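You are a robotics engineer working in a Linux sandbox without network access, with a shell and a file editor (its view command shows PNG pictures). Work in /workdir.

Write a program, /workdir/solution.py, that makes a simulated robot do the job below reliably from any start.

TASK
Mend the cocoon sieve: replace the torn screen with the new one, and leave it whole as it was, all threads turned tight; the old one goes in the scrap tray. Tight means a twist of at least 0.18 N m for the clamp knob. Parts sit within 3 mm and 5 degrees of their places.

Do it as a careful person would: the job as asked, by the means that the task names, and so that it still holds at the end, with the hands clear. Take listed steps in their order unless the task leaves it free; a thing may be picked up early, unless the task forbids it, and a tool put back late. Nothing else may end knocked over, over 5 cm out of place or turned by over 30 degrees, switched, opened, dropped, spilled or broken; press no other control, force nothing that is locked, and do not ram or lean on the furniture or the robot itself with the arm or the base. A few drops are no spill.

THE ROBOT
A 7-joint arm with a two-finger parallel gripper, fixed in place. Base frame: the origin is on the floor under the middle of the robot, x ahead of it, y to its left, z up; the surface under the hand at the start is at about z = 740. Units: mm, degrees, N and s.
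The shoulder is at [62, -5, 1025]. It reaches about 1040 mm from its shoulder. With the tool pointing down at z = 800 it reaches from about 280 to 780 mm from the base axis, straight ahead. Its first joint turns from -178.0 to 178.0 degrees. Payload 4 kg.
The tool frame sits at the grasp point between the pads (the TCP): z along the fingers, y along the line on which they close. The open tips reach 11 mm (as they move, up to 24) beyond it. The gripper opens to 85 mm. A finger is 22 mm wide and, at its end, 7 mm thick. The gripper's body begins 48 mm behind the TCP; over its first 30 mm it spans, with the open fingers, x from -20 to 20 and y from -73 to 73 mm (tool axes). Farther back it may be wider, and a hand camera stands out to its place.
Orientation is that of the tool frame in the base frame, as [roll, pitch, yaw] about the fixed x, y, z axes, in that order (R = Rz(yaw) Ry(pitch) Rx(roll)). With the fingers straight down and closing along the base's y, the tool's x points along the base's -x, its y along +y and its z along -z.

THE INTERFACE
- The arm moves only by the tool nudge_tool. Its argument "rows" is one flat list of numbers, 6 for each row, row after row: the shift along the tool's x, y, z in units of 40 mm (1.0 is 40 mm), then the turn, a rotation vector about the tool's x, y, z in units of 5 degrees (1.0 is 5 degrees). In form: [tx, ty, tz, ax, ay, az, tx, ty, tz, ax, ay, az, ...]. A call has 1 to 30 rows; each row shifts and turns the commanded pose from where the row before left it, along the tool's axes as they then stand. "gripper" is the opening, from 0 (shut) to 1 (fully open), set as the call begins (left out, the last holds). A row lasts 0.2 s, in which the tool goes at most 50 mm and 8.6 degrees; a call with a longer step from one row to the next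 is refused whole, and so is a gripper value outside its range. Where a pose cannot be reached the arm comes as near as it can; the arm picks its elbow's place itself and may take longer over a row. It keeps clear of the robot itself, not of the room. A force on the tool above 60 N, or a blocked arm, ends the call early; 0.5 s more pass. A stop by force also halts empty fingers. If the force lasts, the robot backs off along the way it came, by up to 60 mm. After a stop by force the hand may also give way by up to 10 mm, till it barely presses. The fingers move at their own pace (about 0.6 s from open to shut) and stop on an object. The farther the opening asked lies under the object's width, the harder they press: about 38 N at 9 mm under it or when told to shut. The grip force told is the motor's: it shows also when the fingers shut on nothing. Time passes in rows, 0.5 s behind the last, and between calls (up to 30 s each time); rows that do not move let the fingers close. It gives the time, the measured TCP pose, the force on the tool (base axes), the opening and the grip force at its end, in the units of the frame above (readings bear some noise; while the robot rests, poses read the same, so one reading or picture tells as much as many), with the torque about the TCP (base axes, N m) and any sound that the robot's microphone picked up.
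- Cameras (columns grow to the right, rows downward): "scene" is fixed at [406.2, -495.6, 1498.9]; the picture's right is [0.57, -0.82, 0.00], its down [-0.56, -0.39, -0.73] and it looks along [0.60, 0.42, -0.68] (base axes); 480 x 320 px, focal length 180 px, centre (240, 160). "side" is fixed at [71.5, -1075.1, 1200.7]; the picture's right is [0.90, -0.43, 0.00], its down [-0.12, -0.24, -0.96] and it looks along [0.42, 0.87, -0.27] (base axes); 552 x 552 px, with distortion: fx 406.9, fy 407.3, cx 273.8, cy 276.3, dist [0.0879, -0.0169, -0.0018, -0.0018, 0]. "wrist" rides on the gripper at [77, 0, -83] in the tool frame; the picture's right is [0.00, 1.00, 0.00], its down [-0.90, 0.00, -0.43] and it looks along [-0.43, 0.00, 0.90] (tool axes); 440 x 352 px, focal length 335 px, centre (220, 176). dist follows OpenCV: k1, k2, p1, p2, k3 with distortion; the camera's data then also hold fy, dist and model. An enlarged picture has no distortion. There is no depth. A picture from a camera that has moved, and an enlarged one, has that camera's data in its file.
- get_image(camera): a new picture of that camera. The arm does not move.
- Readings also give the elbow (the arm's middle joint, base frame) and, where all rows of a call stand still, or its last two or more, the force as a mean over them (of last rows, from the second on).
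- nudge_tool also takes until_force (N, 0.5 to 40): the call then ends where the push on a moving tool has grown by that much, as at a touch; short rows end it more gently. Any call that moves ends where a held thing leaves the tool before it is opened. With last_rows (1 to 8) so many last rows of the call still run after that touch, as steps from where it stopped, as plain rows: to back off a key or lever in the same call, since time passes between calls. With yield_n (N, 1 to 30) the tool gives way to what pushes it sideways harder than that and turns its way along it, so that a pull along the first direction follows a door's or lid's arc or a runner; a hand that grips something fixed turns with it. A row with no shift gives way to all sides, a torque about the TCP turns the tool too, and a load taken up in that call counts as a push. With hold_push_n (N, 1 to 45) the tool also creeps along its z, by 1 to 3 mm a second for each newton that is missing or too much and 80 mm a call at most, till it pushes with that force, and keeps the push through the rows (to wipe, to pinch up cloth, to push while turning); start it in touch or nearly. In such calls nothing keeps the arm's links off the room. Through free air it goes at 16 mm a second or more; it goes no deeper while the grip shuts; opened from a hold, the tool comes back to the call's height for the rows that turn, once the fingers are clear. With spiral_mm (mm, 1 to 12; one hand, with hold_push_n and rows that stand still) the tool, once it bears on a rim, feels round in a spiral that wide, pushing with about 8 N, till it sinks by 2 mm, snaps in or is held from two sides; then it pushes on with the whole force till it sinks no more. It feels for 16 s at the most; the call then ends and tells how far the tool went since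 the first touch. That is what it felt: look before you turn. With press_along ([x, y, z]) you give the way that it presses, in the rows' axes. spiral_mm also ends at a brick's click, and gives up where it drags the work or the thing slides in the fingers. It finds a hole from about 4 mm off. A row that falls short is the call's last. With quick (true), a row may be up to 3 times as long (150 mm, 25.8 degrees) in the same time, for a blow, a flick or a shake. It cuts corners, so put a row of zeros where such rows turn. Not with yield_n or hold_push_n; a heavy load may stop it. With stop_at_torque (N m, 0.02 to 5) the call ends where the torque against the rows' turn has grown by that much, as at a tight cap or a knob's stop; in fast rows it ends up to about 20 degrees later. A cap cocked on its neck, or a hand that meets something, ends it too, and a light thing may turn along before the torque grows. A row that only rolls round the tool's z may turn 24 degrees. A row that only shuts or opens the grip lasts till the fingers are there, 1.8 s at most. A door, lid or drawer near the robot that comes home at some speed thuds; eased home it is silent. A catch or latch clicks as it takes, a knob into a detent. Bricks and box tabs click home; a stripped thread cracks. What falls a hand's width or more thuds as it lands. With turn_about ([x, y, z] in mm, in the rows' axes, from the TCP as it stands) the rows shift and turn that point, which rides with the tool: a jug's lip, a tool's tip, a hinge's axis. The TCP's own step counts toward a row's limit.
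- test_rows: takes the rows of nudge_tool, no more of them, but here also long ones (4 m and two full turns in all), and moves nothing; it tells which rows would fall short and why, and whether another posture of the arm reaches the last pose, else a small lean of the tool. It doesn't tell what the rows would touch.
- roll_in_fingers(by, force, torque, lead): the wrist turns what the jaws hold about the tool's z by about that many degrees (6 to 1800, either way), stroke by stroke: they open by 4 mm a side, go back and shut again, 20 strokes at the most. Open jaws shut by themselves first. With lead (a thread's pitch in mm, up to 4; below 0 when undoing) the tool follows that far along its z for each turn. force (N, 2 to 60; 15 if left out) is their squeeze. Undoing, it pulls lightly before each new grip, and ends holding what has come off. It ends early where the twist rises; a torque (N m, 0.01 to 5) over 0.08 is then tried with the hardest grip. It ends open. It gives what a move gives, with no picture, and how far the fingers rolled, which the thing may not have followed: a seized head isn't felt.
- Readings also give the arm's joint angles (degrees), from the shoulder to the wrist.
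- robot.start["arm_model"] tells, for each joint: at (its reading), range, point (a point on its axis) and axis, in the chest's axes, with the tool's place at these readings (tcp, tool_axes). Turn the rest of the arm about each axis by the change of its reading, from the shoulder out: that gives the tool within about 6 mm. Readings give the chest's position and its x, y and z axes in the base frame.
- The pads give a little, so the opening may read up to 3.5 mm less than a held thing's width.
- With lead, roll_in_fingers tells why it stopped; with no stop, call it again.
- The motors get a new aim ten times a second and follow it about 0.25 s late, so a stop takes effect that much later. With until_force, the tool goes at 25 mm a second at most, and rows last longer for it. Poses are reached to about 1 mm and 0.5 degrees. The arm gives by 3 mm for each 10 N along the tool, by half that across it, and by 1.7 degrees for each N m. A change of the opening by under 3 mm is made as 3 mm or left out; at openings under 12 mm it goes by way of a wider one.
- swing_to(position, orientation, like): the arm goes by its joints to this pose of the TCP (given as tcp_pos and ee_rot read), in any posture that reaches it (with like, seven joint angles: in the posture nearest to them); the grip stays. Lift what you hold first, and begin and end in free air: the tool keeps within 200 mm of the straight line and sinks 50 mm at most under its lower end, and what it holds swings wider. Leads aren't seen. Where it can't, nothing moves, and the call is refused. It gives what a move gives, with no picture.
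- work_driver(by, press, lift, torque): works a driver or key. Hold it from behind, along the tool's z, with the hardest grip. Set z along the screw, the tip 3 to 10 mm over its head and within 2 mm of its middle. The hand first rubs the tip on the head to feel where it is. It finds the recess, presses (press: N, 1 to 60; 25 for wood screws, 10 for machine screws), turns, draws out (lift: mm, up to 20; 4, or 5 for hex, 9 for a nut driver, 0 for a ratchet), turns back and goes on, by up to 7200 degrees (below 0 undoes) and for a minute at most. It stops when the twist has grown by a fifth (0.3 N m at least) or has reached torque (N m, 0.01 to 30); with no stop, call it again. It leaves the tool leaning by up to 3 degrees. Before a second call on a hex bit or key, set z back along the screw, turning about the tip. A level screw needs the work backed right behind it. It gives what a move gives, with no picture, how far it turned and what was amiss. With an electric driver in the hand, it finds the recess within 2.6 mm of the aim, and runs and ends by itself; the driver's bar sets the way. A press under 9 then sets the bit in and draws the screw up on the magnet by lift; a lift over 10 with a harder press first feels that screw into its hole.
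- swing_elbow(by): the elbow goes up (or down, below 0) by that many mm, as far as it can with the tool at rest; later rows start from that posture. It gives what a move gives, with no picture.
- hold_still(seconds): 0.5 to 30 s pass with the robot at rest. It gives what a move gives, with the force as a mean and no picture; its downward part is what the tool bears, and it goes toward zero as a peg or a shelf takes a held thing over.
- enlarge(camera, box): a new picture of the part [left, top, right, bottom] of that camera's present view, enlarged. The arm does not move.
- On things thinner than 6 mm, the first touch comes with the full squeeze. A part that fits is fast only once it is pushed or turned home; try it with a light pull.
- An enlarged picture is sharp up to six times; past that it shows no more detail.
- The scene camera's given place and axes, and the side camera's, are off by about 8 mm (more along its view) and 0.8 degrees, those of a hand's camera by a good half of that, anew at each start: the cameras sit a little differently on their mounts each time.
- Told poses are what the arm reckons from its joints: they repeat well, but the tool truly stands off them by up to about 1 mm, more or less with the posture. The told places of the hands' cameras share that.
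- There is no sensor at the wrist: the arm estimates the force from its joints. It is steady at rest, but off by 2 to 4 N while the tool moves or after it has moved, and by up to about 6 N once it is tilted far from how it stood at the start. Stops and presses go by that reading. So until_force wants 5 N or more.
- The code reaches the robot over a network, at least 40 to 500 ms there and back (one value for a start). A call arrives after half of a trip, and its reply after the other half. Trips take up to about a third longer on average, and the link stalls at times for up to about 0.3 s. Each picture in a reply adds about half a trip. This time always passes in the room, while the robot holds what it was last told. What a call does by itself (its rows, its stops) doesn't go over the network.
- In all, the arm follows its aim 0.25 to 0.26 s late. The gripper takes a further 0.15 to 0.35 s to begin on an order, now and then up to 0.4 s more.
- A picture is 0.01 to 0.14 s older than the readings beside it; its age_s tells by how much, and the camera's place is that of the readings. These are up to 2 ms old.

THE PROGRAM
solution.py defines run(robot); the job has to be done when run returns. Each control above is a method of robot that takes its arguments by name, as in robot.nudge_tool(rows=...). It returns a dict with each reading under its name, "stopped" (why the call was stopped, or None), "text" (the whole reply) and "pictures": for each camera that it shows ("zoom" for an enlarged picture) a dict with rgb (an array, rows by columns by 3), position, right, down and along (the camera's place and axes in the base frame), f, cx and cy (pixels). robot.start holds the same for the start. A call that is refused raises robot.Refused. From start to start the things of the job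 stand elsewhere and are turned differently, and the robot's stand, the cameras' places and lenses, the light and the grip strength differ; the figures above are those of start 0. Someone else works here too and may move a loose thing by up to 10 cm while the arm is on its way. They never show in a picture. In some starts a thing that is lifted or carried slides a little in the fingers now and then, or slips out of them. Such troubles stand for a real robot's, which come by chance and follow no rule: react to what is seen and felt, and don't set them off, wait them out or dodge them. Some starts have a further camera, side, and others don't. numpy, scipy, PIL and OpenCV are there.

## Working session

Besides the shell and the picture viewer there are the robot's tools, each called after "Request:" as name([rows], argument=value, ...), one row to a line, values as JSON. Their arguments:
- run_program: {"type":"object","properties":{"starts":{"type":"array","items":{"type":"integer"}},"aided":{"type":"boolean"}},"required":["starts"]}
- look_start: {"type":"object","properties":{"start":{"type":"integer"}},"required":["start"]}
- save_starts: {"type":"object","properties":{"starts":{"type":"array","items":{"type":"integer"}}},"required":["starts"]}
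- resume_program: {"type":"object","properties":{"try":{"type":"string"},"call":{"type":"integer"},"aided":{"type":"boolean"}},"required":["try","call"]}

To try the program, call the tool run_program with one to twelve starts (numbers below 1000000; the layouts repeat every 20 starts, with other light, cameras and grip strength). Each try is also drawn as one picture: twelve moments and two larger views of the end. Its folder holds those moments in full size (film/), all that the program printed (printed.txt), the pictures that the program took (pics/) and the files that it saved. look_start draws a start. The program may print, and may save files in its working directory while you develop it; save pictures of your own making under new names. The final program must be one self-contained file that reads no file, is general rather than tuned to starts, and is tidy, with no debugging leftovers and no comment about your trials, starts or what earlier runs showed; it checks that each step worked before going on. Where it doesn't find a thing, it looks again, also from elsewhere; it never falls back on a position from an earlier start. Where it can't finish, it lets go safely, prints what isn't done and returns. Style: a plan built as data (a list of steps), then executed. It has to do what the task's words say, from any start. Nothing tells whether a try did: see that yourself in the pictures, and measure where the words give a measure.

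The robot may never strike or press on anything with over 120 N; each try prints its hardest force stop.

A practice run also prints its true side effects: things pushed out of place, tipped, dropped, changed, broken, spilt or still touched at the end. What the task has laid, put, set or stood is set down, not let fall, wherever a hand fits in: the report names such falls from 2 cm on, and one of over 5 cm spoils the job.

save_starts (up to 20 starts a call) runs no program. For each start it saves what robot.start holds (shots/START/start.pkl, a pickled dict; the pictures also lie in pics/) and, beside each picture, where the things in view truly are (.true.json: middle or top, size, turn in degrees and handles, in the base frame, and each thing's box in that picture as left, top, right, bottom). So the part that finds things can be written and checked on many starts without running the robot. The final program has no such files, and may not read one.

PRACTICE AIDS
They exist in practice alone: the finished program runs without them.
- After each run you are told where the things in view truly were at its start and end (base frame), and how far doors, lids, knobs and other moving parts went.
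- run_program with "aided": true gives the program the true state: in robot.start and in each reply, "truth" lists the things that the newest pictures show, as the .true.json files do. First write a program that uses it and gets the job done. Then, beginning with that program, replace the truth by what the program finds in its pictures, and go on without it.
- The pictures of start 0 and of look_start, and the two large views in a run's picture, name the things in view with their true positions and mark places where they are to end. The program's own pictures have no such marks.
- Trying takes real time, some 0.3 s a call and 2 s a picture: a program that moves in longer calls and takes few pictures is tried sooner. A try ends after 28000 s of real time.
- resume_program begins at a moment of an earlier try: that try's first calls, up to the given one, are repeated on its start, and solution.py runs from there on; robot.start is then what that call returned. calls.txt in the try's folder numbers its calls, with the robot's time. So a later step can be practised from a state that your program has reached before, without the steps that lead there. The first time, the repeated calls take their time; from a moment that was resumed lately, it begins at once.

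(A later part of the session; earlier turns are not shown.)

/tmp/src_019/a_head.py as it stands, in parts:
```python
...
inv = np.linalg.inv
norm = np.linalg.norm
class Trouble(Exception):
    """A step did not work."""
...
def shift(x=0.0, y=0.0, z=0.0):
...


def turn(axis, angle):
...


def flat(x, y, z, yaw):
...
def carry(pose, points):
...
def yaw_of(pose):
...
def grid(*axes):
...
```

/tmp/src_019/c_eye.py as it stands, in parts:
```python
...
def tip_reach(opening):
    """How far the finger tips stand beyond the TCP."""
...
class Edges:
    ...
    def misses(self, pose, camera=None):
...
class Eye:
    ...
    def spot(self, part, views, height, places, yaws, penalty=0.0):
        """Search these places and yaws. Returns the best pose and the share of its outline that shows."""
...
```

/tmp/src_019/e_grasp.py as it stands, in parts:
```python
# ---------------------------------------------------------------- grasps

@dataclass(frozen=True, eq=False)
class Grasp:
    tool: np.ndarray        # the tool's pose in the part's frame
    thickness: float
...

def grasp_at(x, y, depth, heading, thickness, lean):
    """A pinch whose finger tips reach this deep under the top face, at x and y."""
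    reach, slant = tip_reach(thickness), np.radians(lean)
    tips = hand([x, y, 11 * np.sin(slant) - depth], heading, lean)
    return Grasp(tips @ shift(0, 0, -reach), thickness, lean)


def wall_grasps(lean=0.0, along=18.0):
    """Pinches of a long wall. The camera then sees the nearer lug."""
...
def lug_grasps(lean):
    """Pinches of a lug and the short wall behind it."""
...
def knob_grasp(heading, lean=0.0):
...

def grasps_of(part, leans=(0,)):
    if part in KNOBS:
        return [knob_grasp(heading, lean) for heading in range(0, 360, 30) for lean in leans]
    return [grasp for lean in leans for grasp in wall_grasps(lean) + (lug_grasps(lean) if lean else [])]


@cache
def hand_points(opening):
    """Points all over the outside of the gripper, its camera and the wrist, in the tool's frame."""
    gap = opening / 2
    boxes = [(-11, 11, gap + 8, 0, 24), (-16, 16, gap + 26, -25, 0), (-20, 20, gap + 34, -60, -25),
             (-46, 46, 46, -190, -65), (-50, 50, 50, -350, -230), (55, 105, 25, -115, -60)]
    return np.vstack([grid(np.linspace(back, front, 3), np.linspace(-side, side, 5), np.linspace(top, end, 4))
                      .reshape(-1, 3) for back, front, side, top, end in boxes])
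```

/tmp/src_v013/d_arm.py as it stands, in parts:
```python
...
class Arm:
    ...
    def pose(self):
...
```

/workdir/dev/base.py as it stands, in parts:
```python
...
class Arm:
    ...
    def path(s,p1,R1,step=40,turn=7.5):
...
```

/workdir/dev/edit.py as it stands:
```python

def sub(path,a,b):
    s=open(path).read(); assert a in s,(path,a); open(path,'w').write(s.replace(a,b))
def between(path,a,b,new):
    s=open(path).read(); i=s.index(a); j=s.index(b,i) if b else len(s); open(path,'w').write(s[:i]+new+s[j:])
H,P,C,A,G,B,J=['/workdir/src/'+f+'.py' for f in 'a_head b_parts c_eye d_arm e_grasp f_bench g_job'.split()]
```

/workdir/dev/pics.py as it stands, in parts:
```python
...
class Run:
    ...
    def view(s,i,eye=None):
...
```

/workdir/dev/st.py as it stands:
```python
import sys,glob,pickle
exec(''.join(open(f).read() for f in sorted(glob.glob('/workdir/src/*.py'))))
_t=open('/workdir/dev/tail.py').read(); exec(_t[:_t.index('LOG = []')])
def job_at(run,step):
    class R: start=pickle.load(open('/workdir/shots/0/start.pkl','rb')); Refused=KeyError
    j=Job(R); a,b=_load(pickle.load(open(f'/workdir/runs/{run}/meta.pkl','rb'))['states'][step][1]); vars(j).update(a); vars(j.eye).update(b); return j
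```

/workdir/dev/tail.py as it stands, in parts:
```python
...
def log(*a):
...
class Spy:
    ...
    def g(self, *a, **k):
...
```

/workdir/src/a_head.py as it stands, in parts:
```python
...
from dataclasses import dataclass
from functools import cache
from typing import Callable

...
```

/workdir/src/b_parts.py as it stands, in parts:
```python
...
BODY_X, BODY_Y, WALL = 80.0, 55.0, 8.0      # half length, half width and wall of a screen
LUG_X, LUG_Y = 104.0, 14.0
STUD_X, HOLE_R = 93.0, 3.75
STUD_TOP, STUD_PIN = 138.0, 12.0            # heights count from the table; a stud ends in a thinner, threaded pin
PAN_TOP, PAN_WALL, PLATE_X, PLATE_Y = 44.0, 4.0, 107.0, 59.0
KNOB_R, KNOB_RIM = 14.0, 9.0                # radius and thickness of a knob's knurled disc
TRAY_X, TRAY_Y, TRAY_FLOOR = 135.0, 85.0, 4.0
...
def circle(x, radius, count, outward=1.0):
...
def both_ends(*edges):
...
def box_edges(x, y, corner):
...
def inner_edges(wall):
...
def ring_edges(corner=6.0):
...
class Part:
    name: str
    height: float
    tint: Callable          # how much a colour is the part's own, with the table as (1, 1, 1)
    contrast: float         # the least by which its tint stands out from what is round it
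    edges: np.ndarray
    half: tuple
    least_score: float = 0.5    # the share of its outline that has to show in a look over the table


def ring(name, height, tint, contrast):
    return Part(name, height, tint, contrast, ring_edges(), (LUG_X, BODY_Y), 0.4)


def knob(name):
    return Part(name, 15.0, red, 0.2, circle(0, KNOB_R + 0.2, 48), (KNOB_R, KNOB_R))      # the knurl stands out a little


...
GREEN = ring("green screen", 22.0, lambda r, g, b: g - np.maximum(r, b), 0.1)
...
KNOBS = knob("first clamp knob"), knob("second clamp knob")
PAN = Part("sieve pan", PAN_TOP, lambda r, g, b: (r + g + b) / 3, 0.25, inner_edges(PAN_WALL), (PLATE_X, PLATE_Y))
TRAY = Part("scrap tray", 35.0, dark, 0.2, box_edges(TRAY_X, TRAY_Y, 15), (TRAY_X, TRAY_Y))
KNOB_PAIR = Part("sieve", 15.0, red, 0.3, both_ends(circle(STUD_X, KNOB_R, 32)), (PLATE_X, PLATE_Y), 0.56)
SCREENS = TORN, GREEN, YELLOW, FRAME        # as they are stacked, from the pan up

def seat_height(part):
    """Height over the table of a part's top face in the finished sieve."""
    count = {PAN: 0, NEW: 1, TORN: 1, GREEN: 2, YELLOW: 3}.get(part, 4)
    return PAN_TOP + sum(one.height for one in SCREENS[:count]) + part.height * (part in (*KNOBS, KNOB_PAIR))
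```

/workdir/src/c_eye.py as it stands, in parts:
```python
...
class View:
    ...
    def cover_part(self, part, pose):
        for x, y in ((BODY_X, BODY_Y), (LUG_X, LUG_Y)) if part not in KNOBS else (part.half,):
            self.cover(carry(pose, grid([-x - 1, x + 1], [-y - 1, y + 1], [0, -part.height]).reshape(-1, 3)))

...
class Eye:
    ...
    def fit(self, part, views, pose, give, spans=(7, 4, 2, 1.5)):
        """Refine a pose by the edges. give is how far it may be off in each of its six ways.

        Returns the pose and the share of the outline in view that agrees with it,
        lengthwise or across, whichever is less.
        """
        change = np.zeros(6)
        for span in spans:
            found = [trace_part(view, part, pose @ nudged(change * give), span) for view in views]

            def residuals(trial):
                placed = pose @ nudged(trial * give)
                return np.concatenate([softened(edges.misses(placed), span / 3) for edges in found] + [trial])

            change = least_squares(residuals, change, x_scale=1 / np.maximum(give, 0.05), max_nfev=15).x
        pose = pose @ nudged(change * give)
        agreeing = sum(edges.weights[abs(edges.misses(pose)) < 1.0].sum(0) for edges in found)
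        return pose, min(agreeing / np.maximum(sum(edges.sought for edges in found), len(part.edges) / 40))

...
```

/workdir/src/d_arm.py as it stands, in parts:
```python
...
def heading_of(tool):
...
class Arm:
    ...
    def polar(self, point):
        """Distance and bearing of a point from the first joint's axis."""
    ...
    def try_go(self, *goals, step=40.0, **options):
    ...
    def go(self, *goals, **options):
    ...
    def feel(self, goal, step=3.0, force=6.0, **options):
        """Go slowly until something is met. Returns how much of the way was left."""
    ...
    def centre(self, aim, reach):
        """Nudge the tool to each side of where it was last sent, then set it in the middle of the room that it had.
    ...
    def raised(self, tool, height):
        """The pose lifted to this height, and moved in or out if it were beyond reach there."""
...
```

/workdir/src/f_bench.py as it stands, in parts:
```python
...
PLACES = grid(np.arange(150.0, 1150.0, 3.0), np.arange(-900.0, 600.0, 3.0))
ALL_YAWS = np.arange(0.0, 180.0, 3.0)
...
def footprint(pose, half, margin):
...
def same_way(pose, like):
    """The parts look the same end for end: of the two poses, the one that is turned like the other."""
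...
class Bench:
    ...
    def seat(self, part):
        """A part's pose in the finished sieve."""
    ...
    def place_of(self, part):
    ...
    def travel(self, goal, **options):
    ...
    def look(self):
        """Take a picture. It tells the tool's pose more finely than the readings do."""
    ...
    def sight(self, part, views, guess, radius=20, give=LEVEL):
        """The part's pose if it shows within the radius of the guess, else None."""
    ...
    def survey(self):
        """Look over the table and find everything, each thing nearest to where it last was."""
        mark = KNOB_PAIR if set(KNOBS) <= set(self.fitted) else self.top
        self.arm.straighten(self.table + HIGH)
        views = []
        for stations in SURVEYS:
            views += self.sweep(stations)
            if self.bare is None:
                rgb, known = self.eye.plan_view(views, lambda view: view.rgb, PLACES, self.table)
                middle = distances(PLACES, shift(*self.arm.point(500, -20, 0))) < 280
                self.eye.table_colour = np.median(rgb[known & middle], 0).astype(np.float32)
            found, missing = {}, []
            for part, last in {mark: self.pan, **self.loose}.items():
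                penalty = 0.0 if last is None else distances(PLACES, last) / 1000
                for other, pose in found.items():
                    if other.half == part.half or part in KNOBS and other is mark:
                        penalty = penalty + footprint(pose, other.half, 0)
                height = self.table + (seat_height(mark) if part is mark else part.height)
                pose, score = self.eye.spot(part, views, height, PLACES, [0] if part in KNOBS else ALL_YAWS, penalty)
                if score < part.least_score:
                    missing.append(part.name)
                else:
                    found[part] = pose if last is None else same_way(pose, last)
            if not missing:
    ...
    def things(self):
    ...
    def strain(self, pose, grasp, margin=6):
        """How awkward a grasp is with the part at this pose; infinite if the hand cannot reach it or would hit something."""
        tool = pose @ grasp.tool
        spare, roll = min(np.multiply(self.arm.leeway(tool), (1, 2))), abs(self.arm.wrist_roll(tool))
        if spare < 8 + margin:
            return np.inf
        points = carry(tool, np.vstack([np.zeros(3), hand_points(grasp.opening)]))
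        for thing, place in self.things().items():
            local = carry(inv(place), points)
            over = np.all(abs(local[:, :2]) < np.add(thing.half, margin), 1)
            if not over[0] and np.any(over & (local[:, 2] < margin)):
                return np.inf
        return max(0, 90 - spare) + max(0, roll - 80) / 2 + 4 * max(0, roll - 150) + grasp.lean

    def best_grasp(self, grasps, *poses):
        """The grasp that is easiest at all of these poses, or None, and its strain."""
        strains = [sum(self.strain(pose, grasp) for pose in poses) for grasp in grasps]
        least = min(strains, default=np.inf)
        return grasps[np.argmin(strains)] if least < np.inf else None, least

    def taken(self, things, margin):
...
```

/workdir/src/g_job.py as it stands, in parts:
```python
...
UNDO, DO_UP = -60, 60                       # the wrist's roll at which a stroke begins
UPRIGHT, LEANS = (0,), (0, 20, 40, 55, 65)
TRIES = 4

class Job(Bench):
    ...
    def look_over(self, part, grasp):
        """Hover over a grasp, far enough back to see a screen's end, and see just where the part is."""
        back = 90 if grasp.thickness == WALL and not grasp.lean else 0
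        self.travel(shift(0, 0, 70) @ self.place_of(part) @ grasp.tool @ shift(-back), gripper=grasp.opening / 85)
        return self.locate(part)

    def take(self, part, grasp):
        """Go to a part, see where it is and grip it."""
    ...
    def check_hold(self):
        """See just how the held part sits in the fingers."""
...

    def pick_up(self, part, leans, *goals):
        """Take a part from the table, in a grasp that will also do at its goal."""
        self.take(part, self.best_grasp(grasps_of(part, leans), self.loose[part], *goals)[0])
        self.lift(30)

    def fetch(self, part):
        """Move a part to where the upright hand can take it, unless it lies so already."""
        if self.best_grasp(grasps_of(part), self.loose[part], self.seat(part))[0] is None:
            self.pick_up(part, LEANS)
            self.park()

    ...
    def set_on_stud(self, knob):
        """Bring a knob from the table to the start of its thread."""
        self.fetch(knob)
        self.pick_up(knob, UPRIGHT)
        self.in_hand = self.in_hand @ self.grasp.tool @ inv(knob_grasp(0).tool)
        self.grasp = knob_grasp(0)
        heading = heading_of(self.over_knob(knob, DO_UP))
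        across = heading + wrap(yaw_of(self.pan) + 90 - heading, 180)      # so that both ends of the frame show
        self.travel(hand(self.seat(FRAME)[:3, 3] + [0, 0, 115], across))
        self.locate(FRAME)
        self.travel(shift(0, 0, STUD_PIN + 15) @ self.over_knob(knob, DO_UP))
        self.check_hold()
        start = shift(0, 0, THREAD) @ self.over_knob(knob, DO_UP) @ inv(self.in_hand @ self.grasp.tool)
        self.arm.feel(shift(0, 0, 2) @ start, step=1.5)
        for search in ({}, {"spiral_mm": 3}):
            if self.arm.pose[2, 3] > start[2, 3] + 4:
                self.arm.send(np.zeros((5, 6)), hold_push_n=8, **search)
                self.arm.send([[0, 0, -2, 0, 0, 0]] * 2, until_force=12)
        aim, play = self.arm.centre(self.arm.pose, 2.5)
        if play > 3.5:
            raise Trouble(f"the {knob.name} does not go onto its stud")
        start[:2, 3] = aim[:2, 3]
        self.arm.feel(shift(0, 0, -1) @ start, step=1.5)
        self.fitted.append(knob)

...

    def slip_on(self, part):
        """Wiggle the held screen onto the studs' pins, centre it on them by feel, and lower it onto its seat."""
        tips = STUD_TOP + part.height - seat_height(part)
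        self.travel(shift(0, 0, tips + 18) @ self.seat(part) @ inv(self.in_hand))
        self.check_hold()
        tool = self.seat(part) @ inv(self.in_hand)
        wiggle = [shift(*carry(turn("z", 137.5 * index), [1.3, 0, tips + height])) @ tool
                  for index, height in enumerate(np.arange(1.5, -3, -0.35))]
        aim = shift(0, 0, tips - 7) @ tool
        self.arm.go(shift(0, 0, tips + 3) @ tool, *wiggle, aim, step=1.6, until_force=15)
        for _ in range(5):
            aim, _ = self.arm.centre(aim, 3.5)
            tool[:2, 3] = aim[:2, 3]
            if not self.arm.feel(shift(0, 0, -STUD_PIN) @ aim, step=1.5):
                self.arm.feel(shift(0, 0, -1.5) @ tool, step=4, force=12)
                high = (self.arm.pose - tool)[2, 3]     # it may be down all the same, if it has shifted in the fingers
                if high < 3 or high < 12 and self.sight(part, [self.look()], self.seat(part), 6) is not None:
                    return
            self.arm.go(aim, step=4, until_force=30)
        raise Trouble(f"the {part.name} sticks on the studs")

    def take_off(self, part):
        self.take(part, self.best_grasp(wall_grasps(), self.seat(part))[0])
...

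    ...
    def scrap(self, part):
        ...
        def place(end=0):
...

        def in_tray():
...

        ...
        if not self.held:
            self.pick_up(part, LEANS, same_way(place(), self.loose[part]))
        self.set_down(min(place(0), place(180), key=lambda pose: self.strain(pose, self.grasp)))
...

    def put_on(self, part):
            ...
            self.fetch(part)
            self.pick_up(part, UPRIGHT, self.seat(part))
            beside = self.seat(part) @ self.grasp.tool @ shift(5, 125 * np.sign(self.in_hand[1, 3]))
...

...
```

View /workdir/v.png

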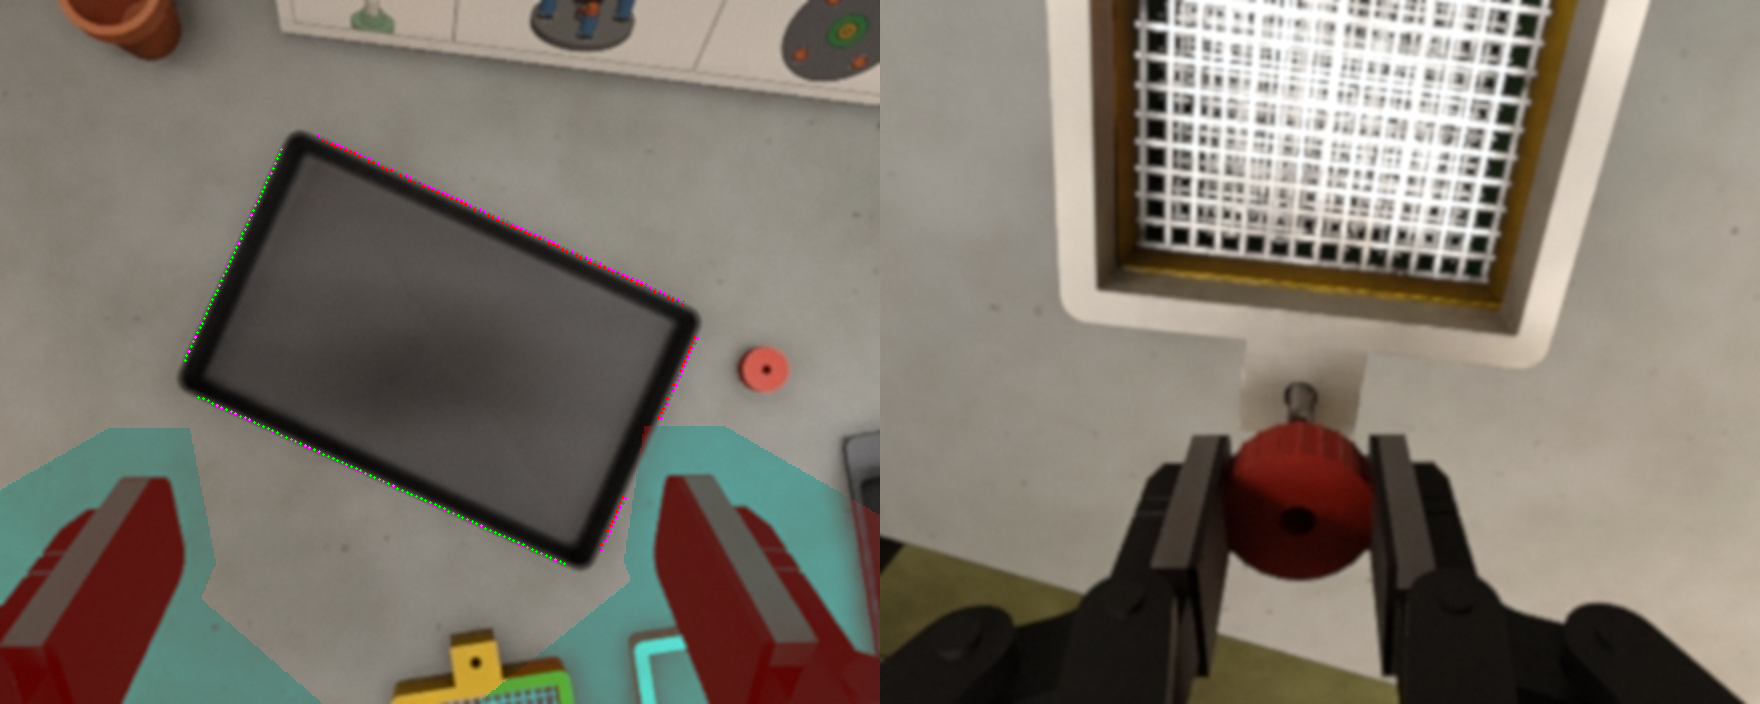

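```bash
cd /workdir && cp -r src src_036 && cat > /tmp/e.py <<'E'
exec(open('dev/edit.py').read())
sub(H,"from functools import cache\n","from functools import cached_property\n")
# parts: solid boxes, tolerances
sub(P,'''    half: tuple
    least_score: float = 0.5    # the share of its outline that has to show in a look over the table


def ring(name, height, tint, contrast):
    return Part(name, height, tint, contrast, ring_edges(), (LUG_X, BODY_Y), 0.4)


def knob(name):
    return Part(name, 15.0, red, 0.2, circle(0, KNOB_R + 0.2, 48), (KNOB_R, KNOB_R))      # the knurl stands out a little
''','''    boxes: list             # what it fills: half lengths, half widths and the heights of their tops
    least_score: float = 0.5    # the share of its outline that has to show in a look over the table
    tolerance: float = 1.0      # pixels by which an edge may be off in a close look

    @cached_property
    def half(self):
        return tuple(np.max(self.boxes, 0)[:2])


def ring(name, height, tint, contrast):
    return Part(name, height, tint, contrast, ring_edges(), [(BODY_X, BODY_Y, 0), (LUG_X, LUG_Y, 0)], 0.4)


def knob(name):
    return Part(name, 15.0, red, 0.2, circle(0, KNOB_R + 0.2, 48), [(KNOB_R, KNOB_R, 0)])    # the knurl stands out a little
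''')
between(P,'PAN = Part("sieve pan"','SCREENS = ','''PAN = Part("sieve pan", PAN_TOP, lambda r, g, b: (r + g + b) / 3, 0.25, inner_edges(PAN_WALL), [(PLATE_X, PLATE_Y, 0)], 0.3)
TRAY = Part("scrap tray", 35.0, dark, 0.2, box_edges(TRAY_X, TRAY_Y, 15), [(TRAY_X, TRAY_Y, 0)], tolerance=2.0)
KNOB_PAIR = Part("sieve", 15.0, red, 0.3, both_ends(circle(STUD_X, KNOB_R, 32)),
                 [(BODY_X, BODY_Y, 0), (PLATE_X, LUG_Y, 0), (PLATE_X, PLATE_Y, -STUD_TOP)], 0.56)
''')
sub(C,"for x, y in ((BODY_X, BODY_Y), (LUG_X, LUG_Y)) if part not in KNOBS else (part.half,):","for x, y, _ in part.boxes:")
sub(C,"abs(edges.misses(pose)) < 1.0]","abs(edges.misses(pose)) < part.tolerance]")
# grasps
between(G,'@dataclass(frozen=True, eq=False)\nclass Grasp','def grasp_at','''def hand_points(opening):
    """Points all over the outside of the gripper, its camera and the wrist, in the tool's frame."""
    gap = opening / 2
    boxes = [(-11, 11, gap + 8, 0, 24), (-16, 16, gap + 26, -25, 0), (-20, 20, gap + 34, -60, -25), (55, 105, 25, -115, -60)]
    drums = [(46, height) for height in range(-190, -60, 25)] + [(50, height) for height in range(-350, -220, 40)]
    return np.vstack([grid(np.linspace(back, front, 3), np.linspace(-side, side, 5), np.linspace(top, end, 4))
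                      .reshape(-1, 3) for back, front, side, top, end in boxes]
                     + [np.c_[circle(0, radius, 16)[:, :2], np.full(16, height)] for radius, height in drums])


@dataclass(frozen=True, eq=False)
class Grasp:
    tool: np.ndarray        # the tool's pose in the part's frame
    thickness: float
    lean: float = 0.0

    @property
    def opening(self):
        return self.thickness + 16

    @property
    def hover(self):
        """Where the tool looks at the part from, far enough back to see a screen's end."""
        return shift(0, 0, 70) @ self.tool @ shift(-90 if self.thickness == WALL and not self.lean else 0)

    @cached_property
    def sweep(self):
        """The TCP, and points of the hand on its way from that look to the grip, in the part's frame."""
        points = np.vstack([np.zeros(3), hand_points(self.opening)])
        return np.vstack([carry(tool, points) for tool in (self.tool, (self.tool + self.hover) / 2, self.hover)])


''')
between(G,'@cache\ndef hand_points',None,'')
s=open(G).read().rstrip('\n')+'\n'; open(G,'w').write(s)
sub(G,"11 * np.sin(slant) - depth","11 * abs(np.sin(slant)) - depth")
between(G,'def grasps_of',None,'''def grasps_of(part, leaning=False):
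    if part in KNOBS:       # a knob that lies close to the sieve is taken with the camera leaning away from it
        leans = LEANS + (-20, -30) if leaning else (0,)
        return [knob_grasp(heading, lean) for heading in range(0, 360, 15) for lean in leans]
    return [grasp for lean in (LEANS if leaning else (0,)) for grasp in wall_grasps(lean) + (lug_grasps(lean) if lean else [])]
''')
sub(G,"# ---------------------------------------------------------------- grasps\n","# ---------------------------------------------------------------- grasps\n\nLEANS = 0, 20, 40, 55, 65\n\n")
sub(J,"UPRIGHT, LEANS = (0,), (0, 20, 40, 55, 65)\nTRIES = 4","TRIES = 6")
sub(J,'''    def pick_up(self, part, leans, *goals):
        """Take a part from the table, in a grasp that will also do at its goal."""
        self.take(part, self.best_grasp(grasps_of(part, leans), self.loose[part], *goals)[0])''','''    def pick_up(self, part, *goals, leaning=False):
        """Take a part from the table, in a grasp that will also do at its goal."""
        self.take(part, self.best_grasp(grasps_of(part, leaning), self.loose[part], *goals)[0])''')
sub(J,"self.pick_up(part, LEANS)","self.pick_up(part, leaning=True)")
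sub(J,"self.pick_up(knob, UPRIGHT)","self.pick_up(knob)")
sub(J,"self.pick_up(part, LEANS, same_way(place(), self.loose[part]))","self.pick_up(part, same_way(place(), self.loose[part]), leaning=True)")
sub(J,"self.pick_up(part, UPRIGHT, self.seat(part))","self.pick_up(part, self.seat(part))")
sub(J,'''        """Hover over a grasp, far enough back to see a screen's end, and see just where the part is."""
        back = 90 if grasp.thickness == WALL and not grasp.lean else 0
        self.travel(shift(0, 0, 70) @ self.place_of(part) @ grasp.tool @ shift(-back), gripper=grasp.opening / 85)
''','''        """Hover over a grasp and see just where the part is."""
        self.travel(self.place_of(part) @ grasp.hover, gripper=grasp.opening / 85)
''')
between(B,"        points = carry(tool, np.vstack([np.zeros(3), hand_points","    def best_grasp",'''        for thing, place in self.things().items():
            local, boxes = carry(inv(place) @ pose, grasp.sweep)[:, None], np.add(thing.boxes, margin)
            over = np.all(abs(local[..., :2]) < boxes[:, :2], -1)
            if not over[0].any() and np.any(over & (local[..., 2] < boxes[:, 2])):
                return np.inf
        return max(0, 90 - spare) + max(0, roll - 80) / 2 + 4 * max(0, roll - 150) + abs(grasp.lean)

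''')
# survey: the bare pan is sought last, where nothing else lies
sub(B,'''            for part, last in {mark: self.pan, **self.loose}.items():
''','''            for part, last in sorted({mark: self.pan, **self.loose}.items(), key=lambda one: one[0] is PAN):
''')
sub(B,"if other.half == part.half or part in KNOBS and other is mark:","if other.half == part.half or part is PAN or part in KNOBS and other is mark:")
# slip_on
between(J,"    def slip_on(self, part):","    def take_off",'''    def wiggle_down(self, tool, depth):
        """Circle while the held screen's holes pass a step of the studs at this pose, and go on below it.

        Returns the pose aimed at, and whether the tool got there freely.
        """
        circles = [shift(*carry(turn("z", 137.5 * index), [1.3, 0, height])) @ tool
                   for index, height in enumerate(np.arange(1.5, -3, -0.35))]
        aim = shift(0, 0, -depth) @ tool
        stopped = self.arm.try_go(shift(0, 0, 3) @ tool, *circles, aim, step=1.6, until_force=10)
        return aim, not stopped and self.arm.pose[2, 3] < aim[2, 3] + 1

    def slip_on(self, part):
        """Wiggle the held screen onto the studs' pins, centre it on them by feel, and lower it onto its seat."""
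        tips = STUD_TOP + part.height - seat_height(part)
        self.travel(shift(0, 0, tips + 18) @ self.seat(part) @ inv(self.in_hand))
        self.check_hold()
        tool = self.seat(part) @ inv(self.in_hand)
        aim, _ = self.wiggle_down(shift(0, 0, tips) @ tool, 7)
        for _ in range(5):
            self.arm.go(aim, step=4, until_force=30)
            aim, _ = self.arm.centre(aim, 3.5)
            if self.wiggle_down(shift(0, 0, 7 - STUD_PIN) @ aim, 5)[1]:
                tool[:2, 3] = aim[:2, 3]
                self.arm.feel(shift(0, 0, -1.5) @ tool, step=4, force=12)
                high = (self.arm.pose - tool)[2, 3]     # it may be down all the same, if it has shifted in the fingers
                if high < 3 or high < 12 and self.sight(part, [self.look()], self.seat(part), 6) is not None:
                    return
                break
        raise Trouble(f"the {part.name} sticks on the studs")

''')
E
python3 /tmp/e.py && grep -n "^$" -c src/e_grasp.py && cat src/e_grasp.py | head -20; tail -5 src/e_grasp.py; head -5 src/f_bench.py
```

```text
18
# ---------------------------------------------------------------- grasps

LEANS = 0, 20, 40, 55, 65


def hand_points(opening):
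    """Points all over the outside of the gripper, its camera and the wrist, in the tool's frame."""
    gap = opening / 2
    boxes = [(-11, 11, gap + 8, 0, 24), (-16, 16, gap + 26, -25, 0), (-20, 20, gap + 34, -60, -25), (55, 105, 25, -115, -60)]
    drums = [(46, height) for height in range(-190, -60, 25)] + [(50, height) for height in range(-350, -220, 40)]
    return np.vstack([grid(np.linspace(back, front, 3), np.linspace(-side, side, 5), np.linspace(top, end, 4))
                      .reshape(-1, 3) for back, front, side, top, end in boxes]
                     + [np.c_[circle(0, radius, 16)[:, :2], np.full(16, height)] for radius, height in drums])


@dataclass(frozen=True, eq=False)
class Grasp:
    tool: np.ndarray        # the tool's pose in the part's frame
    thickness: float
    lean: float = 0.0
def grasps_of(part, leaning=False):
    if part in KNOBS:       # a knob that lies close to the sieve is taken with the camera leaning away from it
        leans = LEANS + (-20, -30) if leaning else (0,)
        return [knob_grasp(heading, lean) for heading in range(0, 360, 15) for lean in leans]
    return [grasp for lean in (LEANS if leaning else (0,)) for grasp in wall_grasps(lean) + (lug_grasps(lean) if lean else [])]
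# ---------------------------------------------------------------- the bench

PLACES = grid(np.arange(150.0, 1150.0, 3.0), np.arange(-900.0, 600.0, 3.0))
ALL_YAWS = np.arange(0.0, 180.0, 3.0)
# distance, bearing, height and lean of the tool for a look over the whole table, and for a second one
```

```bash
cd /workdir && python3 - <<'E'
import glob,re,numpy as np
Z=[]
for run in sorted(glob.glob('runs/*')):
    if int(run[5:8])<25: continue
    try: L=open(run+'/log.txt').read().split('\n')
    except: continue
    for i,l in enumerate(L):
        if 'slip_on' in l and "'until_force': 15" in l and 'err' in L[i+1]:
            e=[float(x) for x in re.findall(r'-?\d+\.\d*',L[i+1])]
            Z.append(e[2])
            if e[2]>0.8: print(run,l.split()[0],e,'STOP' in l)
print(len(Z),np.percentile(Z,[0,5,25,50,75,95,100]))
E
```

```text
runs/025_start62 #170 [0.61, 0.1, 0.96, 0.11, -0.03, -0.27] False
runs/025_start76 #176 [-0.21, 0.14, 0.88, -0.14, 0.24, -0.03] False
runs/036_start82 #261 [0.81, -0.25, 2.6, -0.77, 0.49, 0.13] False
runs/036_start89 #220 [0.54, -0.13, 0.88, 0.08, 0.06, -0.09] False
86 [-1.24  -0.855 -0.355  0.     0.445  0.75   2.6  ]
```

```bash
cd /workdir && cat > /tmp/e.py <<'E'
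exec(open('dev/edit.py').read())
between(J,"    def wiggle_down(self","    def take_off",'''    def wiggle_down(self, tool, depth):
        """Circle while the held screen's holes pass a step of the studs, at this pose. Returns the aim, so far below it."""
        circles = [shift(*carry(turn("z", 137.5 * index), [1.3, 0, height])) @ tool
                   for index, height in enumerate(np.arange(1.5, -3, -0.35))]
        aim = shift(0, 0, -depth) @ tool
        self.arm.go(shift(0, 0, 3) @ tool, *circles, aim, step=1.6, until_force=18)
        return aim

    def slip_on(self, part):
        """Wiggle the held screen onto the studs' pins, centre it on them by feel, and lower it onto its seat."""
        tips = STUD_TOP + part.height - seat_height(part)
        self.travel(shift(0, 0, tips + 18) @ self.seat(part) @ inv(self.in_hand))
        self.check_hold()
        tool = self.seat(part) @ inv(self.in_hand)
        aim = self.wiggle_down(shift(0, 0, tips) @ tool, 7)
        for _ in range(5):
            aim, _ = self.arm.centre(aim, 3.5)
            tool[:2, 3] = aim[:2, 3]
            past = self.wiggle_down(shift(0, 0, tips - STUD_PIN) @ tool, 5)
            if self.arm.pose[2, 3] < past[2, 3] + 1:
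                self.arm.feel(shift(0, 0, -1.5) @ tool, step=4, force=12)
                high = (self.arm.pose - tool)[2, 3]     # it may be down all the same, if it has shifted in the fingers
                if high < 3 or high < 12 and self.sight(part, [self.look()], self.seat(part), 6) is not None:
                    return
                break
            self.arm.go(aim, step=4, until_force=30)
        raise Trouble(f"the {part.name} sticks on the studs")

''')
sub(G,'''        """The TCP, and points of the hand on its way from that look to the grip, in the part's frame."""
        points = np.vstack([np.zeros(3), hand_points(self.opening)])''','''        """The middle of the grip, and points of the hand on its way there from that look, in the part's frame."""
        points = np.vstack([[0, 0, tip_reach(self.thickness)], hand_points(self.opening)])''')
s=open(G).read().rstrip('\n')+'\n\n\n'; open(G,'w').write(s)
E
python3 /tmp/e.py && cat > dev/t13.py <<'E'
import sys; sys.argv=['x']; sys.path.insert(0,'dev')
from st import *
import time
j=job_at('036_start88',15)
print({p.name:(v[:2,3].round(),round(yaw_of(v))) for p,v in j.loose.items()}, j.pan[:2,3], yaw_of(j.pan))
k=KNOBS[0]
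j.loose[k]=flat(645,9,754.5,0)
for leaning in (False,True):
    t=time.time(); g,s=j.best_grasp(grasps_of(k,leaning),j.loose[k]); print(leaning,s,g and (g.lean,heading_of(g.tool)),time.time()-t)
# every free place near the sieve or the tray
for run in ('036_start88','036_start92','036_start82','036_start91'):
  j=job_at(run,15); j.loose.pop(k); free=~j.taken(j.things(),14+6); near=j.taken(j.things(),70)
  pts=PLACES[free&near&j.bare]; pts=pts[np.random.default_rng(0).choice(len(pts),150)]
  res=[]
  for x,y in pts:
    j.loose[k]=flat(x,y,754.5,0)
    up=j.best_grasp(grasps_of(k),j.loose[k])[0]; le=up or j.best_grasp(grasps_of(k,True),j.loose[k])[0]
    res.append((up is not None,le is not None))
    if le is None: print('   none at',x,y,carry(inv(j.pan),[x,y,0])[:2].round(),carry(inv(j.loose[TRAY]),[x,y,0])[:2].round(),round(j.arm.polar(np.array([x,y]))[0]))
  print(run,np.mean(res,0))
E
python3 dev/t13.py
```

```text
{'scrap tray': (array([744., -84.]), 78), 'first clamp knob': (array([ 474., -325.]), -108), 'second clamp knob': (array([ 354., -144.]), -104), 'torn screen': (array([745., -85.]), 78)} [495.01 -50.24] -12.748027504078319
False 0.0 (0, np.float64(-15.000000000000002)) 0.030045509338378906
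True 0.0 (0, np.float64(-15.000000000000002)) 0.14623379707336426
   none at 876.0 -15.0 [364. 118.] [  96. -114.] 816
   none at 834.0 -195.0 [363. -66.] [ -89. -112.] 798
   none at 636.0 -36.0 [134.  45.] [ 24. 116.] 577
   none at 846.0 -114.0 [356.  15.] [  -7. -106.] 794
   none at 852.0 -120.0 [364.  11.] [ -12. -113.] 801
   none at 828.0 66.0 [299. 187.] [165. -50.] 771
   none at 906.0 21.0 [385. 160.] [ 137. -136.] 846
   none at 645.0 -27.0 [141.  56.] [ 35. 109.] 586
   none at 846.0 -150.0 [364. -20.] [ -42. -114.] 800
   none at 861.0 -102.0 [368.  30.] [   8. -118.] 807
   none at 615.0 -117.0 [132. -39.] [-59. 119.] 567
   none at 861.0 -75.0 [362.  57.] [  34. -112.] 804
   none at 864.0 -72.0 [365.  60.] [  38. -115.] 807
   none at 861.0 -72.0 [362.  60.] [  37. -112.] 804
   none at 873.0 6.0 [356. 138.] [ 116. -107.] 813
036_start88 [0.55 0.9 ]Traceback (most recent call last):
  File "/workdir/dev/t13.py", line 12, in <module>
    j=job_at(run,15); j.loose.pop(k); free=~j.taken(j.things(),14+6); near=j.taken(j.things(),70)
  File "/workdir/dev/st.py", line 6, in job_at
    j=Job(R); a,b=_load(pickle.load(open(f'/workdir/runs/{run}/meta.pkl','rb'))['states'][step][1]); vars(j).update(a); vars(j.eye).update(b); return j
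                        ~~~~~~~~~~~~~~~~~~~~~~~~~~~~~~~~~~~~~~~~~~~~~~~~~~~~~~~~~~~~~~~~~^^^^^^
KeyError: 15
```

```bash
cd /workdir && cat dev/mock.py | head -60; cat > dev/t14.py <<'E'
import sys; sys.argv=['x']; sys.path.insert(0,'dev')
from pics import *
R=Run('036_start92'); V=[R.view(i) for i in range(33,41)]; eye=V[0].eye
pose,s=eye.spot(PAN,V,784,PLACES,ALL_YAWS); print(pose[:2,3],yaw_of(pose),s)
pen=0.0+footprint(pose,PAN.half,0)
for k in range(5):
    p,s=eye.spot(PAN,V,784,PLACES,ALL_YAWS,pen); print(p[:2,3],yaw_of(p),s); pen=pen+footprint(p,PAN.half,0)
E
python3 dev/t14.py
```

```text
from pics import *
import pics
START=pickle.load(open('/workdir/shots/0/start.pkl','rb'))
class Mock:
    Refused=KeyError
    def __init__(s,run):
        s.start=dict(START);s.T=turn('xyz',START['ee_rot']);s.T[:3,3]=START['tcp_pos'];s.w=85.;s.rows=0;s.q7=136.8;s.min_spare=1e9
        s.files=sorted(glob.glob(f'/workdir/runs/{run}/pics/*_wrist.png'))[1:];s.k=0
    def nudge_tool(s,rows,gripper=None,**kw):
        for r in np.reshape(rows,(-1,6)):
            c=r*[40,40,40,5,5,5]; assert norm(c[:3])<=50 and (norm(c[3:])<=8.6 or (norm(c[3:5])==0 and abs(c[5])<=24)),c
            a=s.arm.wrist_roll(s.T); s.T=s.T@nudged(c); s.q7+=wrap(s.arm.wrist_roll(s.T)-a); s.rows+=1
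            sp=min(s.arm.leeway(s.T)); s.min_spare=min(s.min_spare,sp); assert abs(s.q7)<185,s.q7
        if gripper is not None: s.w=gripper*85
        return dict(tcp_pos=s.T[:3,3].copy(),ee_rot=Rotation.from_matrix(s.T[:3,:3]).as_euler('xyz',degrees=True),width=s.w,stopped=None,**{'joint angles':[0]*6+[s.q7]})
    def get_image(s,camera):
        f=s.files[s.k];s.k+=1;d=json.load(open(f[:-4]+'.json'));d['rgb']=cv2.imread(f)[...,::-1];return dict(pictures=dict(wrist=d))
class J(Job):
    rise={}
    def locate(s,part): return s.place_of(part)
    def check_hold(s): pass
    def close_on(s,tool,grasp,part):
        s.arm.go(tool); s.arm.grip(grasp.thickness); s.ev.append(f'{part.name[:6]}:L{grasp.lean:.0f}{"g" if grasp.thickness==32 else ""},sp{min(s.arm.leeway(tool)):.0f},r{s.arm.wrist_roll(tool):.0f}')
    def gauge(s,knob,roll):
        s.travel(shift(0,0,54)@s.over_knob(knob,roll));r=s.rise.get(knob,0);s.rise[knob]=7;return shift(0,0,r)@s.over_knob(knob,roll),r
    def sweep(s,st):
        s.robot.k=0;s.arm.grip(85);return [s.look() for _ in range(min(7,len(s.robot.files)))]
    def touch_table(s): pass
    def __init__(s,m): Job.__init__(s,m); s.arm.straighten=lambda h:None
    def calibrate(s): pass
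    def find_room(s,part,*a):
        t=time.time();p=Job.find_room(s,part,*a);s.placed.append((part,p)) if part is s.held else 0;s.cpu=max(s.cpu,time.time()-t);return p
def one(run):
    m=Mock(run);j=J(m);m.arm=j.arm;j.ev=[];j.placed=[];j.rise={};j.cpu=0;dr=0;pan=np.eye(4)
    try:
        for step,*a in PLAN:
            getattr(j,step.__name__)(*a)
            if step.__name__=='draw_in': dr=norm(j.drawn);pan=j.pan
        r='ok'
    except Trouble as e: r=str(e)
    print(run,r,'drawn',round(dr),'rows',m.rows,'minspare',round(m.min_spare),'cpu',round(j.cpu,1),' '.join(e for e in j.ev if 'first' not in e and 'second' not in e))
    im=np.dstack([j.bare*90]*3).astype(np.uint8)
    for part,p in j.placed+[(PAN,pan),(TRAY,j.loose[TRAY])]:
        if p is None: continue
        c=carry(p,[[x*part.half[0],y*part.half[1],0] for x,y in((1,1),(1,-1),(-1,-1),(-1,1))])
        col={NEW:(255,100,0),GREEN:(0,255,0),YELLOW:(0,255,255),FRAME:(255,255,255),PAN:(255,0,255),TRAY:(120,160,160)}.get(part,(0,0,255))
        cv2.polylines(im,[np.c_[(c[:,1]+900)/3,(c[:,0]-150)/3].astype(np.int32)],True,col,1)
    return label(im[::-1,::-1][40:,40:460].copy(),run)
if __name__=='__main__':
    runs=sys.argv[1:] or [r.split('/')[-1] for r in sorted([f for f in glob.glob("/workdir/runs/009*")+glob.glob("/workdir/runs/010*") if f[-2:] not in ("21","30")])]
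    sheet([one(r) for r in runs],4,'/workdir/v.png')
[ 456. -252.] 51.0 0.43929702
[591. -30.] 114.00000000000001 0.4346318
[363. -66.] 51.0 0.4316649
[717. 420.] 0.0 0.429834
[ 696. -105.] 114.00000000000001 0.41780242
[648.  -3.] 114.00000000000001 0.41434887
```

```bash
cd /workdir && cat > dev/t14.py <<'E'
import sys; sys.argv=['x']; sys.path.insert(0,'dev')
from pics import *
PLATE=Part("sieve pan",4.0,dark,0.15,box_edges(PLATE_X,PLATE_Y,8),[(PLATE_X,PLATE_Y,0)])
for run in sorted(glob.glob('runs/0[23]*')):
    try: R=Run(run[5:])
    except Exception as e: continue
    idx=[i for i,m in enumerate(R.M) if 'survey' in m['tag'] and m['stack']==[]][:8]
    if len(idx)<8: continue
    V=[R.view(i) for i in idx]; eye=V[0].eye; m=R.M[idx[0]]
    print(run,m['pan'][:2,3],yaw_of(m['pan']))
    pen=0.0
    for k in range(4):
        p,s=eye.spot(PLATE,V,744,PLACES,ALL_YAWS,pen); print('   ',p[:2,3],round(yaw_of(p)),round(s,2)); pen=pen+footprint(p,PAN.half,0)
E
python3 dev/t14.py
```

```text
runs/026_start90 [ 543.28 -286.55] -45.17937560440048
    [ 549. -285.] 156 0.77
    [597.  93.] 78 0.55
    [657.  81.] 81 0.55
    [381.  99.] 135 0.47
runs/036_start91 [ 589.11 -250.57] -2.4271108791701246
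    [ 588. -252.] 177 0.76
    [762. -42.] 69 0.55
    [705. -21.] 69 0.52
    [570. 222.] 177 0.51
runs/036_start92 [365.56 -66.13] 50.979121655219515
    [363. -66.] 51 0.8
    [ 687. -477.] 87 0.56
    [657. -21.] 117 0.56
    [603. -48.] 117 0.54
```

```bash
cd /workdir && cat > /tmp/e.py <<'E'
exec(open('dev/edit.py').read())
sub(B,"sorted({mark: self.pan, **self.loose}.items(), key=lambda one: one[0] is PAN):","{mark: self.pan, **self.loose}.items():")
sub(B," or part is PAN or "," or ")
sub(B,"mark = KNOB_PAIR if set(KNOBS) <= set(self.fitted) else self.top","mark = KNOB_PAIR if set(KNOBS) <= set(self.fitted) else self.top if self.fitted else PLATE")
sub(P,'inner_edges(PAN_WALL), [(PLATE_X, PLATE_Y, 0)], 0.3)\n','inner_edges(PAN_WALL), [(PLATE_X, PLATE_Y, 0)])\nPLATE = Part("sieve pan", 4.0, dark, 0.15, box_edges(PLATE_X, PLATE_Y, 8), PAN.boxes, 0.6)\n')
sub(P,'''    count = {PAN: 0,''','''    if part is PLATE:
        return part.height
    count = {PAN: 0,''')
sub(P,"(PLATE_X, PLATE_Y, -STUD_TOP)]","(PLATE_X, PLATE_Y, 1 - STUD_TOP)]")
E
python3 /tmp/e.py && python3 - <<'E'
import pickle,numpy as np
m=pickle.load(open('/workdir/runs/036_start93/meta.pkl','rb'))['meta'][40]
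MET=dict(in_hand=m['in_hand'].tolist(),pan=m['pan'].tolist())
open('/workdir/dev/x9.py','w').write(f'''
MET={MET!r}
def experiment(job, first):
    a = job.arm; part = GREEN
    job.held, job.in_hand, job.pan = part, np.array(MET['in_hand']), np.array(MET['pan'])
    job.grasp = min(wall_grasps(), key=lambda g: norm(g.tool @ job.in_hand - np.eye(4)))
    job.loose.pop(part, None)
    pan = job.pan
    for dx, dy, dr in 2 * [(0, 0, 0), (1.2, 0, 0), (-1.2, 0, 0.3), (0, 1.5, 0), (1.0, 1.0, 0.4), (-1.0, 1.0, -0.4), (0, -1, 0.6), (0, 1, -0.6)]:
        job.pan = pan @ flat(dx, dy, 0, dr); log('X ====', dx, dy, dr)
        try: job.slip_on(part); log('X seated')
        except Trouble as t: log('X trouble', t)
        log('X lift', a.feel(a.raised(a.pose, 925), step=5, force=20))
''')
E
python3 dev/build.py --extra dev/x9.py --resume 036_start93 --step 12
```

```text
resume at call (within that try) 166
```

Request:
resume_program(try="036_start93", call=176, aided=true)

```text
start 93: the program ran to its end; ended at 851 s after 66 calls; force stops 0; side effects: sv medium is still touched; picture: runs/037_start93/film.png
truly, at the start (base frame, mm): sieve pan middle [339.0, 55.0, 809.0], turned -139.0 degrees; new screen middle [699.0, -376.0, 751.0], turned -93.0 degrees; green screen middle [339.0, 55.0, 817.0], turned -139.0 degrees; yellow screen middle [339.0, 55.0, 839.0], turned -139.0 degrees; clamp frame middle [339.0, 55.0, 858.0], turned -139.0 degrees; clamp knob middle [410.0, 116.0, 873.0], turned -139.0 degrees; clamp knob middle [269.0, -5.0, 873.0], turned -139.0 degrees; torn screen middle [339.0, 55.0, 795.0], turned -139.0 degrees; scrap tray top [614.0, -7.0, 744.0], turned -82.0 degrees
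truly, at the end (base frame, mm): sieve pan middle [340.0, 54.0, 809.0], turned -139.0 degrees; new screen middle [340.0, 55.0, 795.0], turned -138.0 degrees; green screen middle [340.0, 55.0, 910.0], turned -139.0 degrees; yellow screen middle [522.0, 229.0, 751.0], turned -154.0 degrees; clamp frame middle [390.0, -144.0, 748.0], turned -139.0 degrees; clamp knob middle [354.0, 252.0, 747.0], turned 38.0 degrees; clamp knob middle [246.0, -215.0, 747.0], turned 13.0 degrees; torn screen middle [615.0, -7.0, 755.0], turned 98.0 degrees; scrap tray top [614.0, -7.0, 744.0], turned -82.0 degrees; scrap tray middle [614.0, -7.0, 757.0], turned -82.0 degrees
```

```bash
cd /workdir; cat runs/037_start93/printed.txt | tail -5; python3 dev/lg.py 037_start93 '^X|TROUB|centre|Error|File' 0-999 | cut -c1-200 | head -40;  python3 dev/lg.py 037_start93 '.' 0-22 | cut -c1-200
```

```text
X ==== 0 0 0
centre -0.5 0.21 play 3.2 res -1.02 -0.21
X seated
X lift 0.0
X ==== 1.2 0 0
centre -1.32 0.95 play 3.3 res -0.91 0.33
!!!! TROUBLE the green screen sticks on the studs
X trouble the green screen sticks on the studs
X lift 0.0
X ==== -1.2 0 0.3
!!!! TROUBLE the green screen has slid in the fingers
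X trouble the green screen has slid in the fingers
X lift 0.0
X ==== 0 1.5 0
!!!! TROUBLE the green screen has slid in the fingers
X trouble the green screen has slid in the fingers
X lift 0.0
X ==== 1.0 1.0 0.4
!!!! TROUBLE the green screen has slid in the fingers
X trouble the green screen has slid in the fingers
X lift 0.0
X ==== -1.0 1.0 -0.4
!!!! TROUBLE the green screen has slid in the fingers
X trouble the green screen has slid in the fingers
X lift 0.0
X ==== 0 -1 0.6
!!!! TROUBLE the green screen has slid in the fingers
X trouble the green screen has slid in the fingers
X lift 0.0
X ==== 0 1 -0.6
!!!! TROUBLE the green screen has slid in the fingers
X trouble the green screen has slid in the fingers
X lift 0.0
X ==== 0 0 0
!!!! TROUBLE the green screen has slid in the fingers
X trouble the green screen has slid in the fingers
X lift 0.0
X ==== 1.2 0 0
!!!! TROUBLE the green screen has slid in the fingers
X trouble the green screen has slid in the fingers
X ==== 0 0 0
#1 travel n1 -0.1 -0.6 0.3 -0.3 0.1 0.3 320.9 105.5 928.3 179.9 0 41.4 F -1.4 -0.8 -1.3 M 0.11 0.04 0.06 w 8.0
err 0.72 0.41 -0.34 -0.06 -0.08 -0.21
#2 pic0 look
fit green screen 341.13 55.44 917.29 yaw 41.34 q 0.98
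fit green screen 341.13 55.44 917.29 yaw 41.34 q 0.98
check_hold slid -0.17 -0.06 -0.3 -0. -0.05 -0.04
#3 wiggle_down uf 18 n30 -1.6 -1.3 19.0 0.2 -0.1 -0.2 319.3 105.2 909.4 179.8 0 41.1 F -0.2 -2.8 -1.8 M 0.11 -0.13 -0.12 w 8.0
#4 wiggle_down uf 18 n9 0.6 1.2 5.4 0 0 0 319.5 105.2 904.3 179.8 0 41.3 F -1.1 -2.4 -2.9 M 0.24 0.01 0.1 w 8.0
err -0.64 -0. 0.38 -0.11 -0.17 -0.29
#5 slip_on n3 0 3.5 0 0 0 0 320.8 103.4 904.0 -179.7 -0.1 41.3 F -2.7 3.2 -1.6 M 0.17 0.16 -0.31 w 8.0
#6 slip_on n6 0 -7.0 0 0 0 0 319.2 106.2 904.5 179.8 -0.1 41.4 F 3.6 -4.7 -1.1 M 0.06 -0.06 -0.06 w 8.0
#7 slip_on n5 3.5 3.5 0 0 0 0 320.6 106.2 904.1 -179.9 0.2 41.4 F -2.4 -3.7 0.3 M 0.22 0.1 -0.13 w 8.0
#8 slip_on n6 -7.0 0 0 0 0 0 318.8 103.7 904.1 180 -0.3 41.8 F 3.0 1.4 -1.8 M 0.09 0.19 0.16 w 8.0
#9 slip_on n1 3.0 0.2 0 0 0 0 319.0 104.2 903.6 -179.9 0.1 41.6 F -2.0 -1.4 0 M 0.18 -0.08 -0.01 w 8.0
centre -0.5 0.21 play 3.2 res -1.02 -0.21
#10 wiggle_down uf 18 n30 1.0 0.2 9.7 -0.1 0 0 319.9 104.6 894.5 -180 0 41.7 F 0.2 -0.1 -1.5 M -0.07 0.08 -0.13 w 8.0
err -0.01 -0.12 0.58 0.04 -0.04 0.11
#11 slip_on uf 12 n15 0.1 -0.1 57.1 0 -0.1 0.1 320.7 105.0 838.0 179.8 -0.3 41.6 F 0.2 -0.7 0.5 M 0.19 -0.09 0.1 w 8.0
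err 0.79 0.28 0.58 0.08 -0.4 0.01
X seated
#12 uf 20 n18 0.5 0.3 -87.0 0 0 0 321.0 104.9 924.6 180 -0.1 41.7 F -0.9 -0.6 -1.9 M 0.05 -0.01 -0.01 w 8.0
X lift 0.0
X ==== 1.2 0 0
#13 travel n1 0.8 -0.8 -4.3 0 -0.2 0.1 321.0 106.7 928.3 -180 0.4 41.2 F -1.6 -2.2 -1.4 M 0.32 -0.23 -0.02 w 8.0
err -0.04 0.7 -0.62 -0.23 0.26 -0.39
#14 pic1 look
fit green screen 340.48 56.44 917.4 yaw 41.12 q 0.98
fit green screen 340.48 56.43 917.38 yaw 41.12 q 0.98
check_hold slid -0.19 -0.1 -0.3 -0. -0.08 -0.05
#15 wiggle_down uf 18 n30 -0.8 -0.2 19.1 0 0.3 -0.4 320.7 105.6 909.5 -179.9 0.2 41.6 F -1.8 -1.4 -0.4 M 0.04 -0.2 -0.06 w 8.0
#16 wiggle_down uf 18 n9 0.6 1.1 5.4 0 0 0 320.8 105.1 903.9 -179.9 0.2 41.7 F -0.1 -1.0 -0.9 M 0.3 0.11 0.12 w 8.0
err -0.22 -0.94 -0.01 -0.01 0.16 0.1
#17 slip_on n3 0 3.5 0 0 0 0 322.5 103.9 903.9 -179.6 0.3 41.3 F -5.0 2.4 -0.6 M 0.2 0.24 -0.22 w 8.0
#18 slip_on n6 0 -7.0 0 0 0 0 320.5 106.5 903.8 179.7 0.3 41.3 F 0.5 -6.3 -1.4 M 0.13 -0.18 -0.01 w 8.0
#19 slip_on n5 3.5 3.5 0 0 0 0 321.3 106.1 903.7 -179.9 0.6 41.2 F -5.4 -5.8 -0.8 M 0.4 0.15 -0.23 w 8.0
#20 slip_on n6 -7.0 0 0 0 0 0 319.4 103.5 904.2 -179.9 0 41.8 F 1.1 2.0 -0.8 M 0.06 0.15 0 w 8.0
#21 slip_on n1 2.2 0.9 0 0 0 0 320.2 103.6 903.5 -179.8 0.3 41.5 F -2.5 -1.0 -2.2 M 0.34 -0.03 -0.2 w 8.0
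centre -1.32 0.95 play 3.3 res -0.91 0.33
#22 wiggle_down uf 18 n30 0.9 -0.3 9.6 -0.2 0.2 -0.1 320.9 104.4 894.9 179.7 0.6 41.6 F -4.0 -1.0 -0.5 M 0.1 -0.14 -0.18 w 8.0
err 0.24 -0.05 0.99 -0.57 0.19 -0.
```

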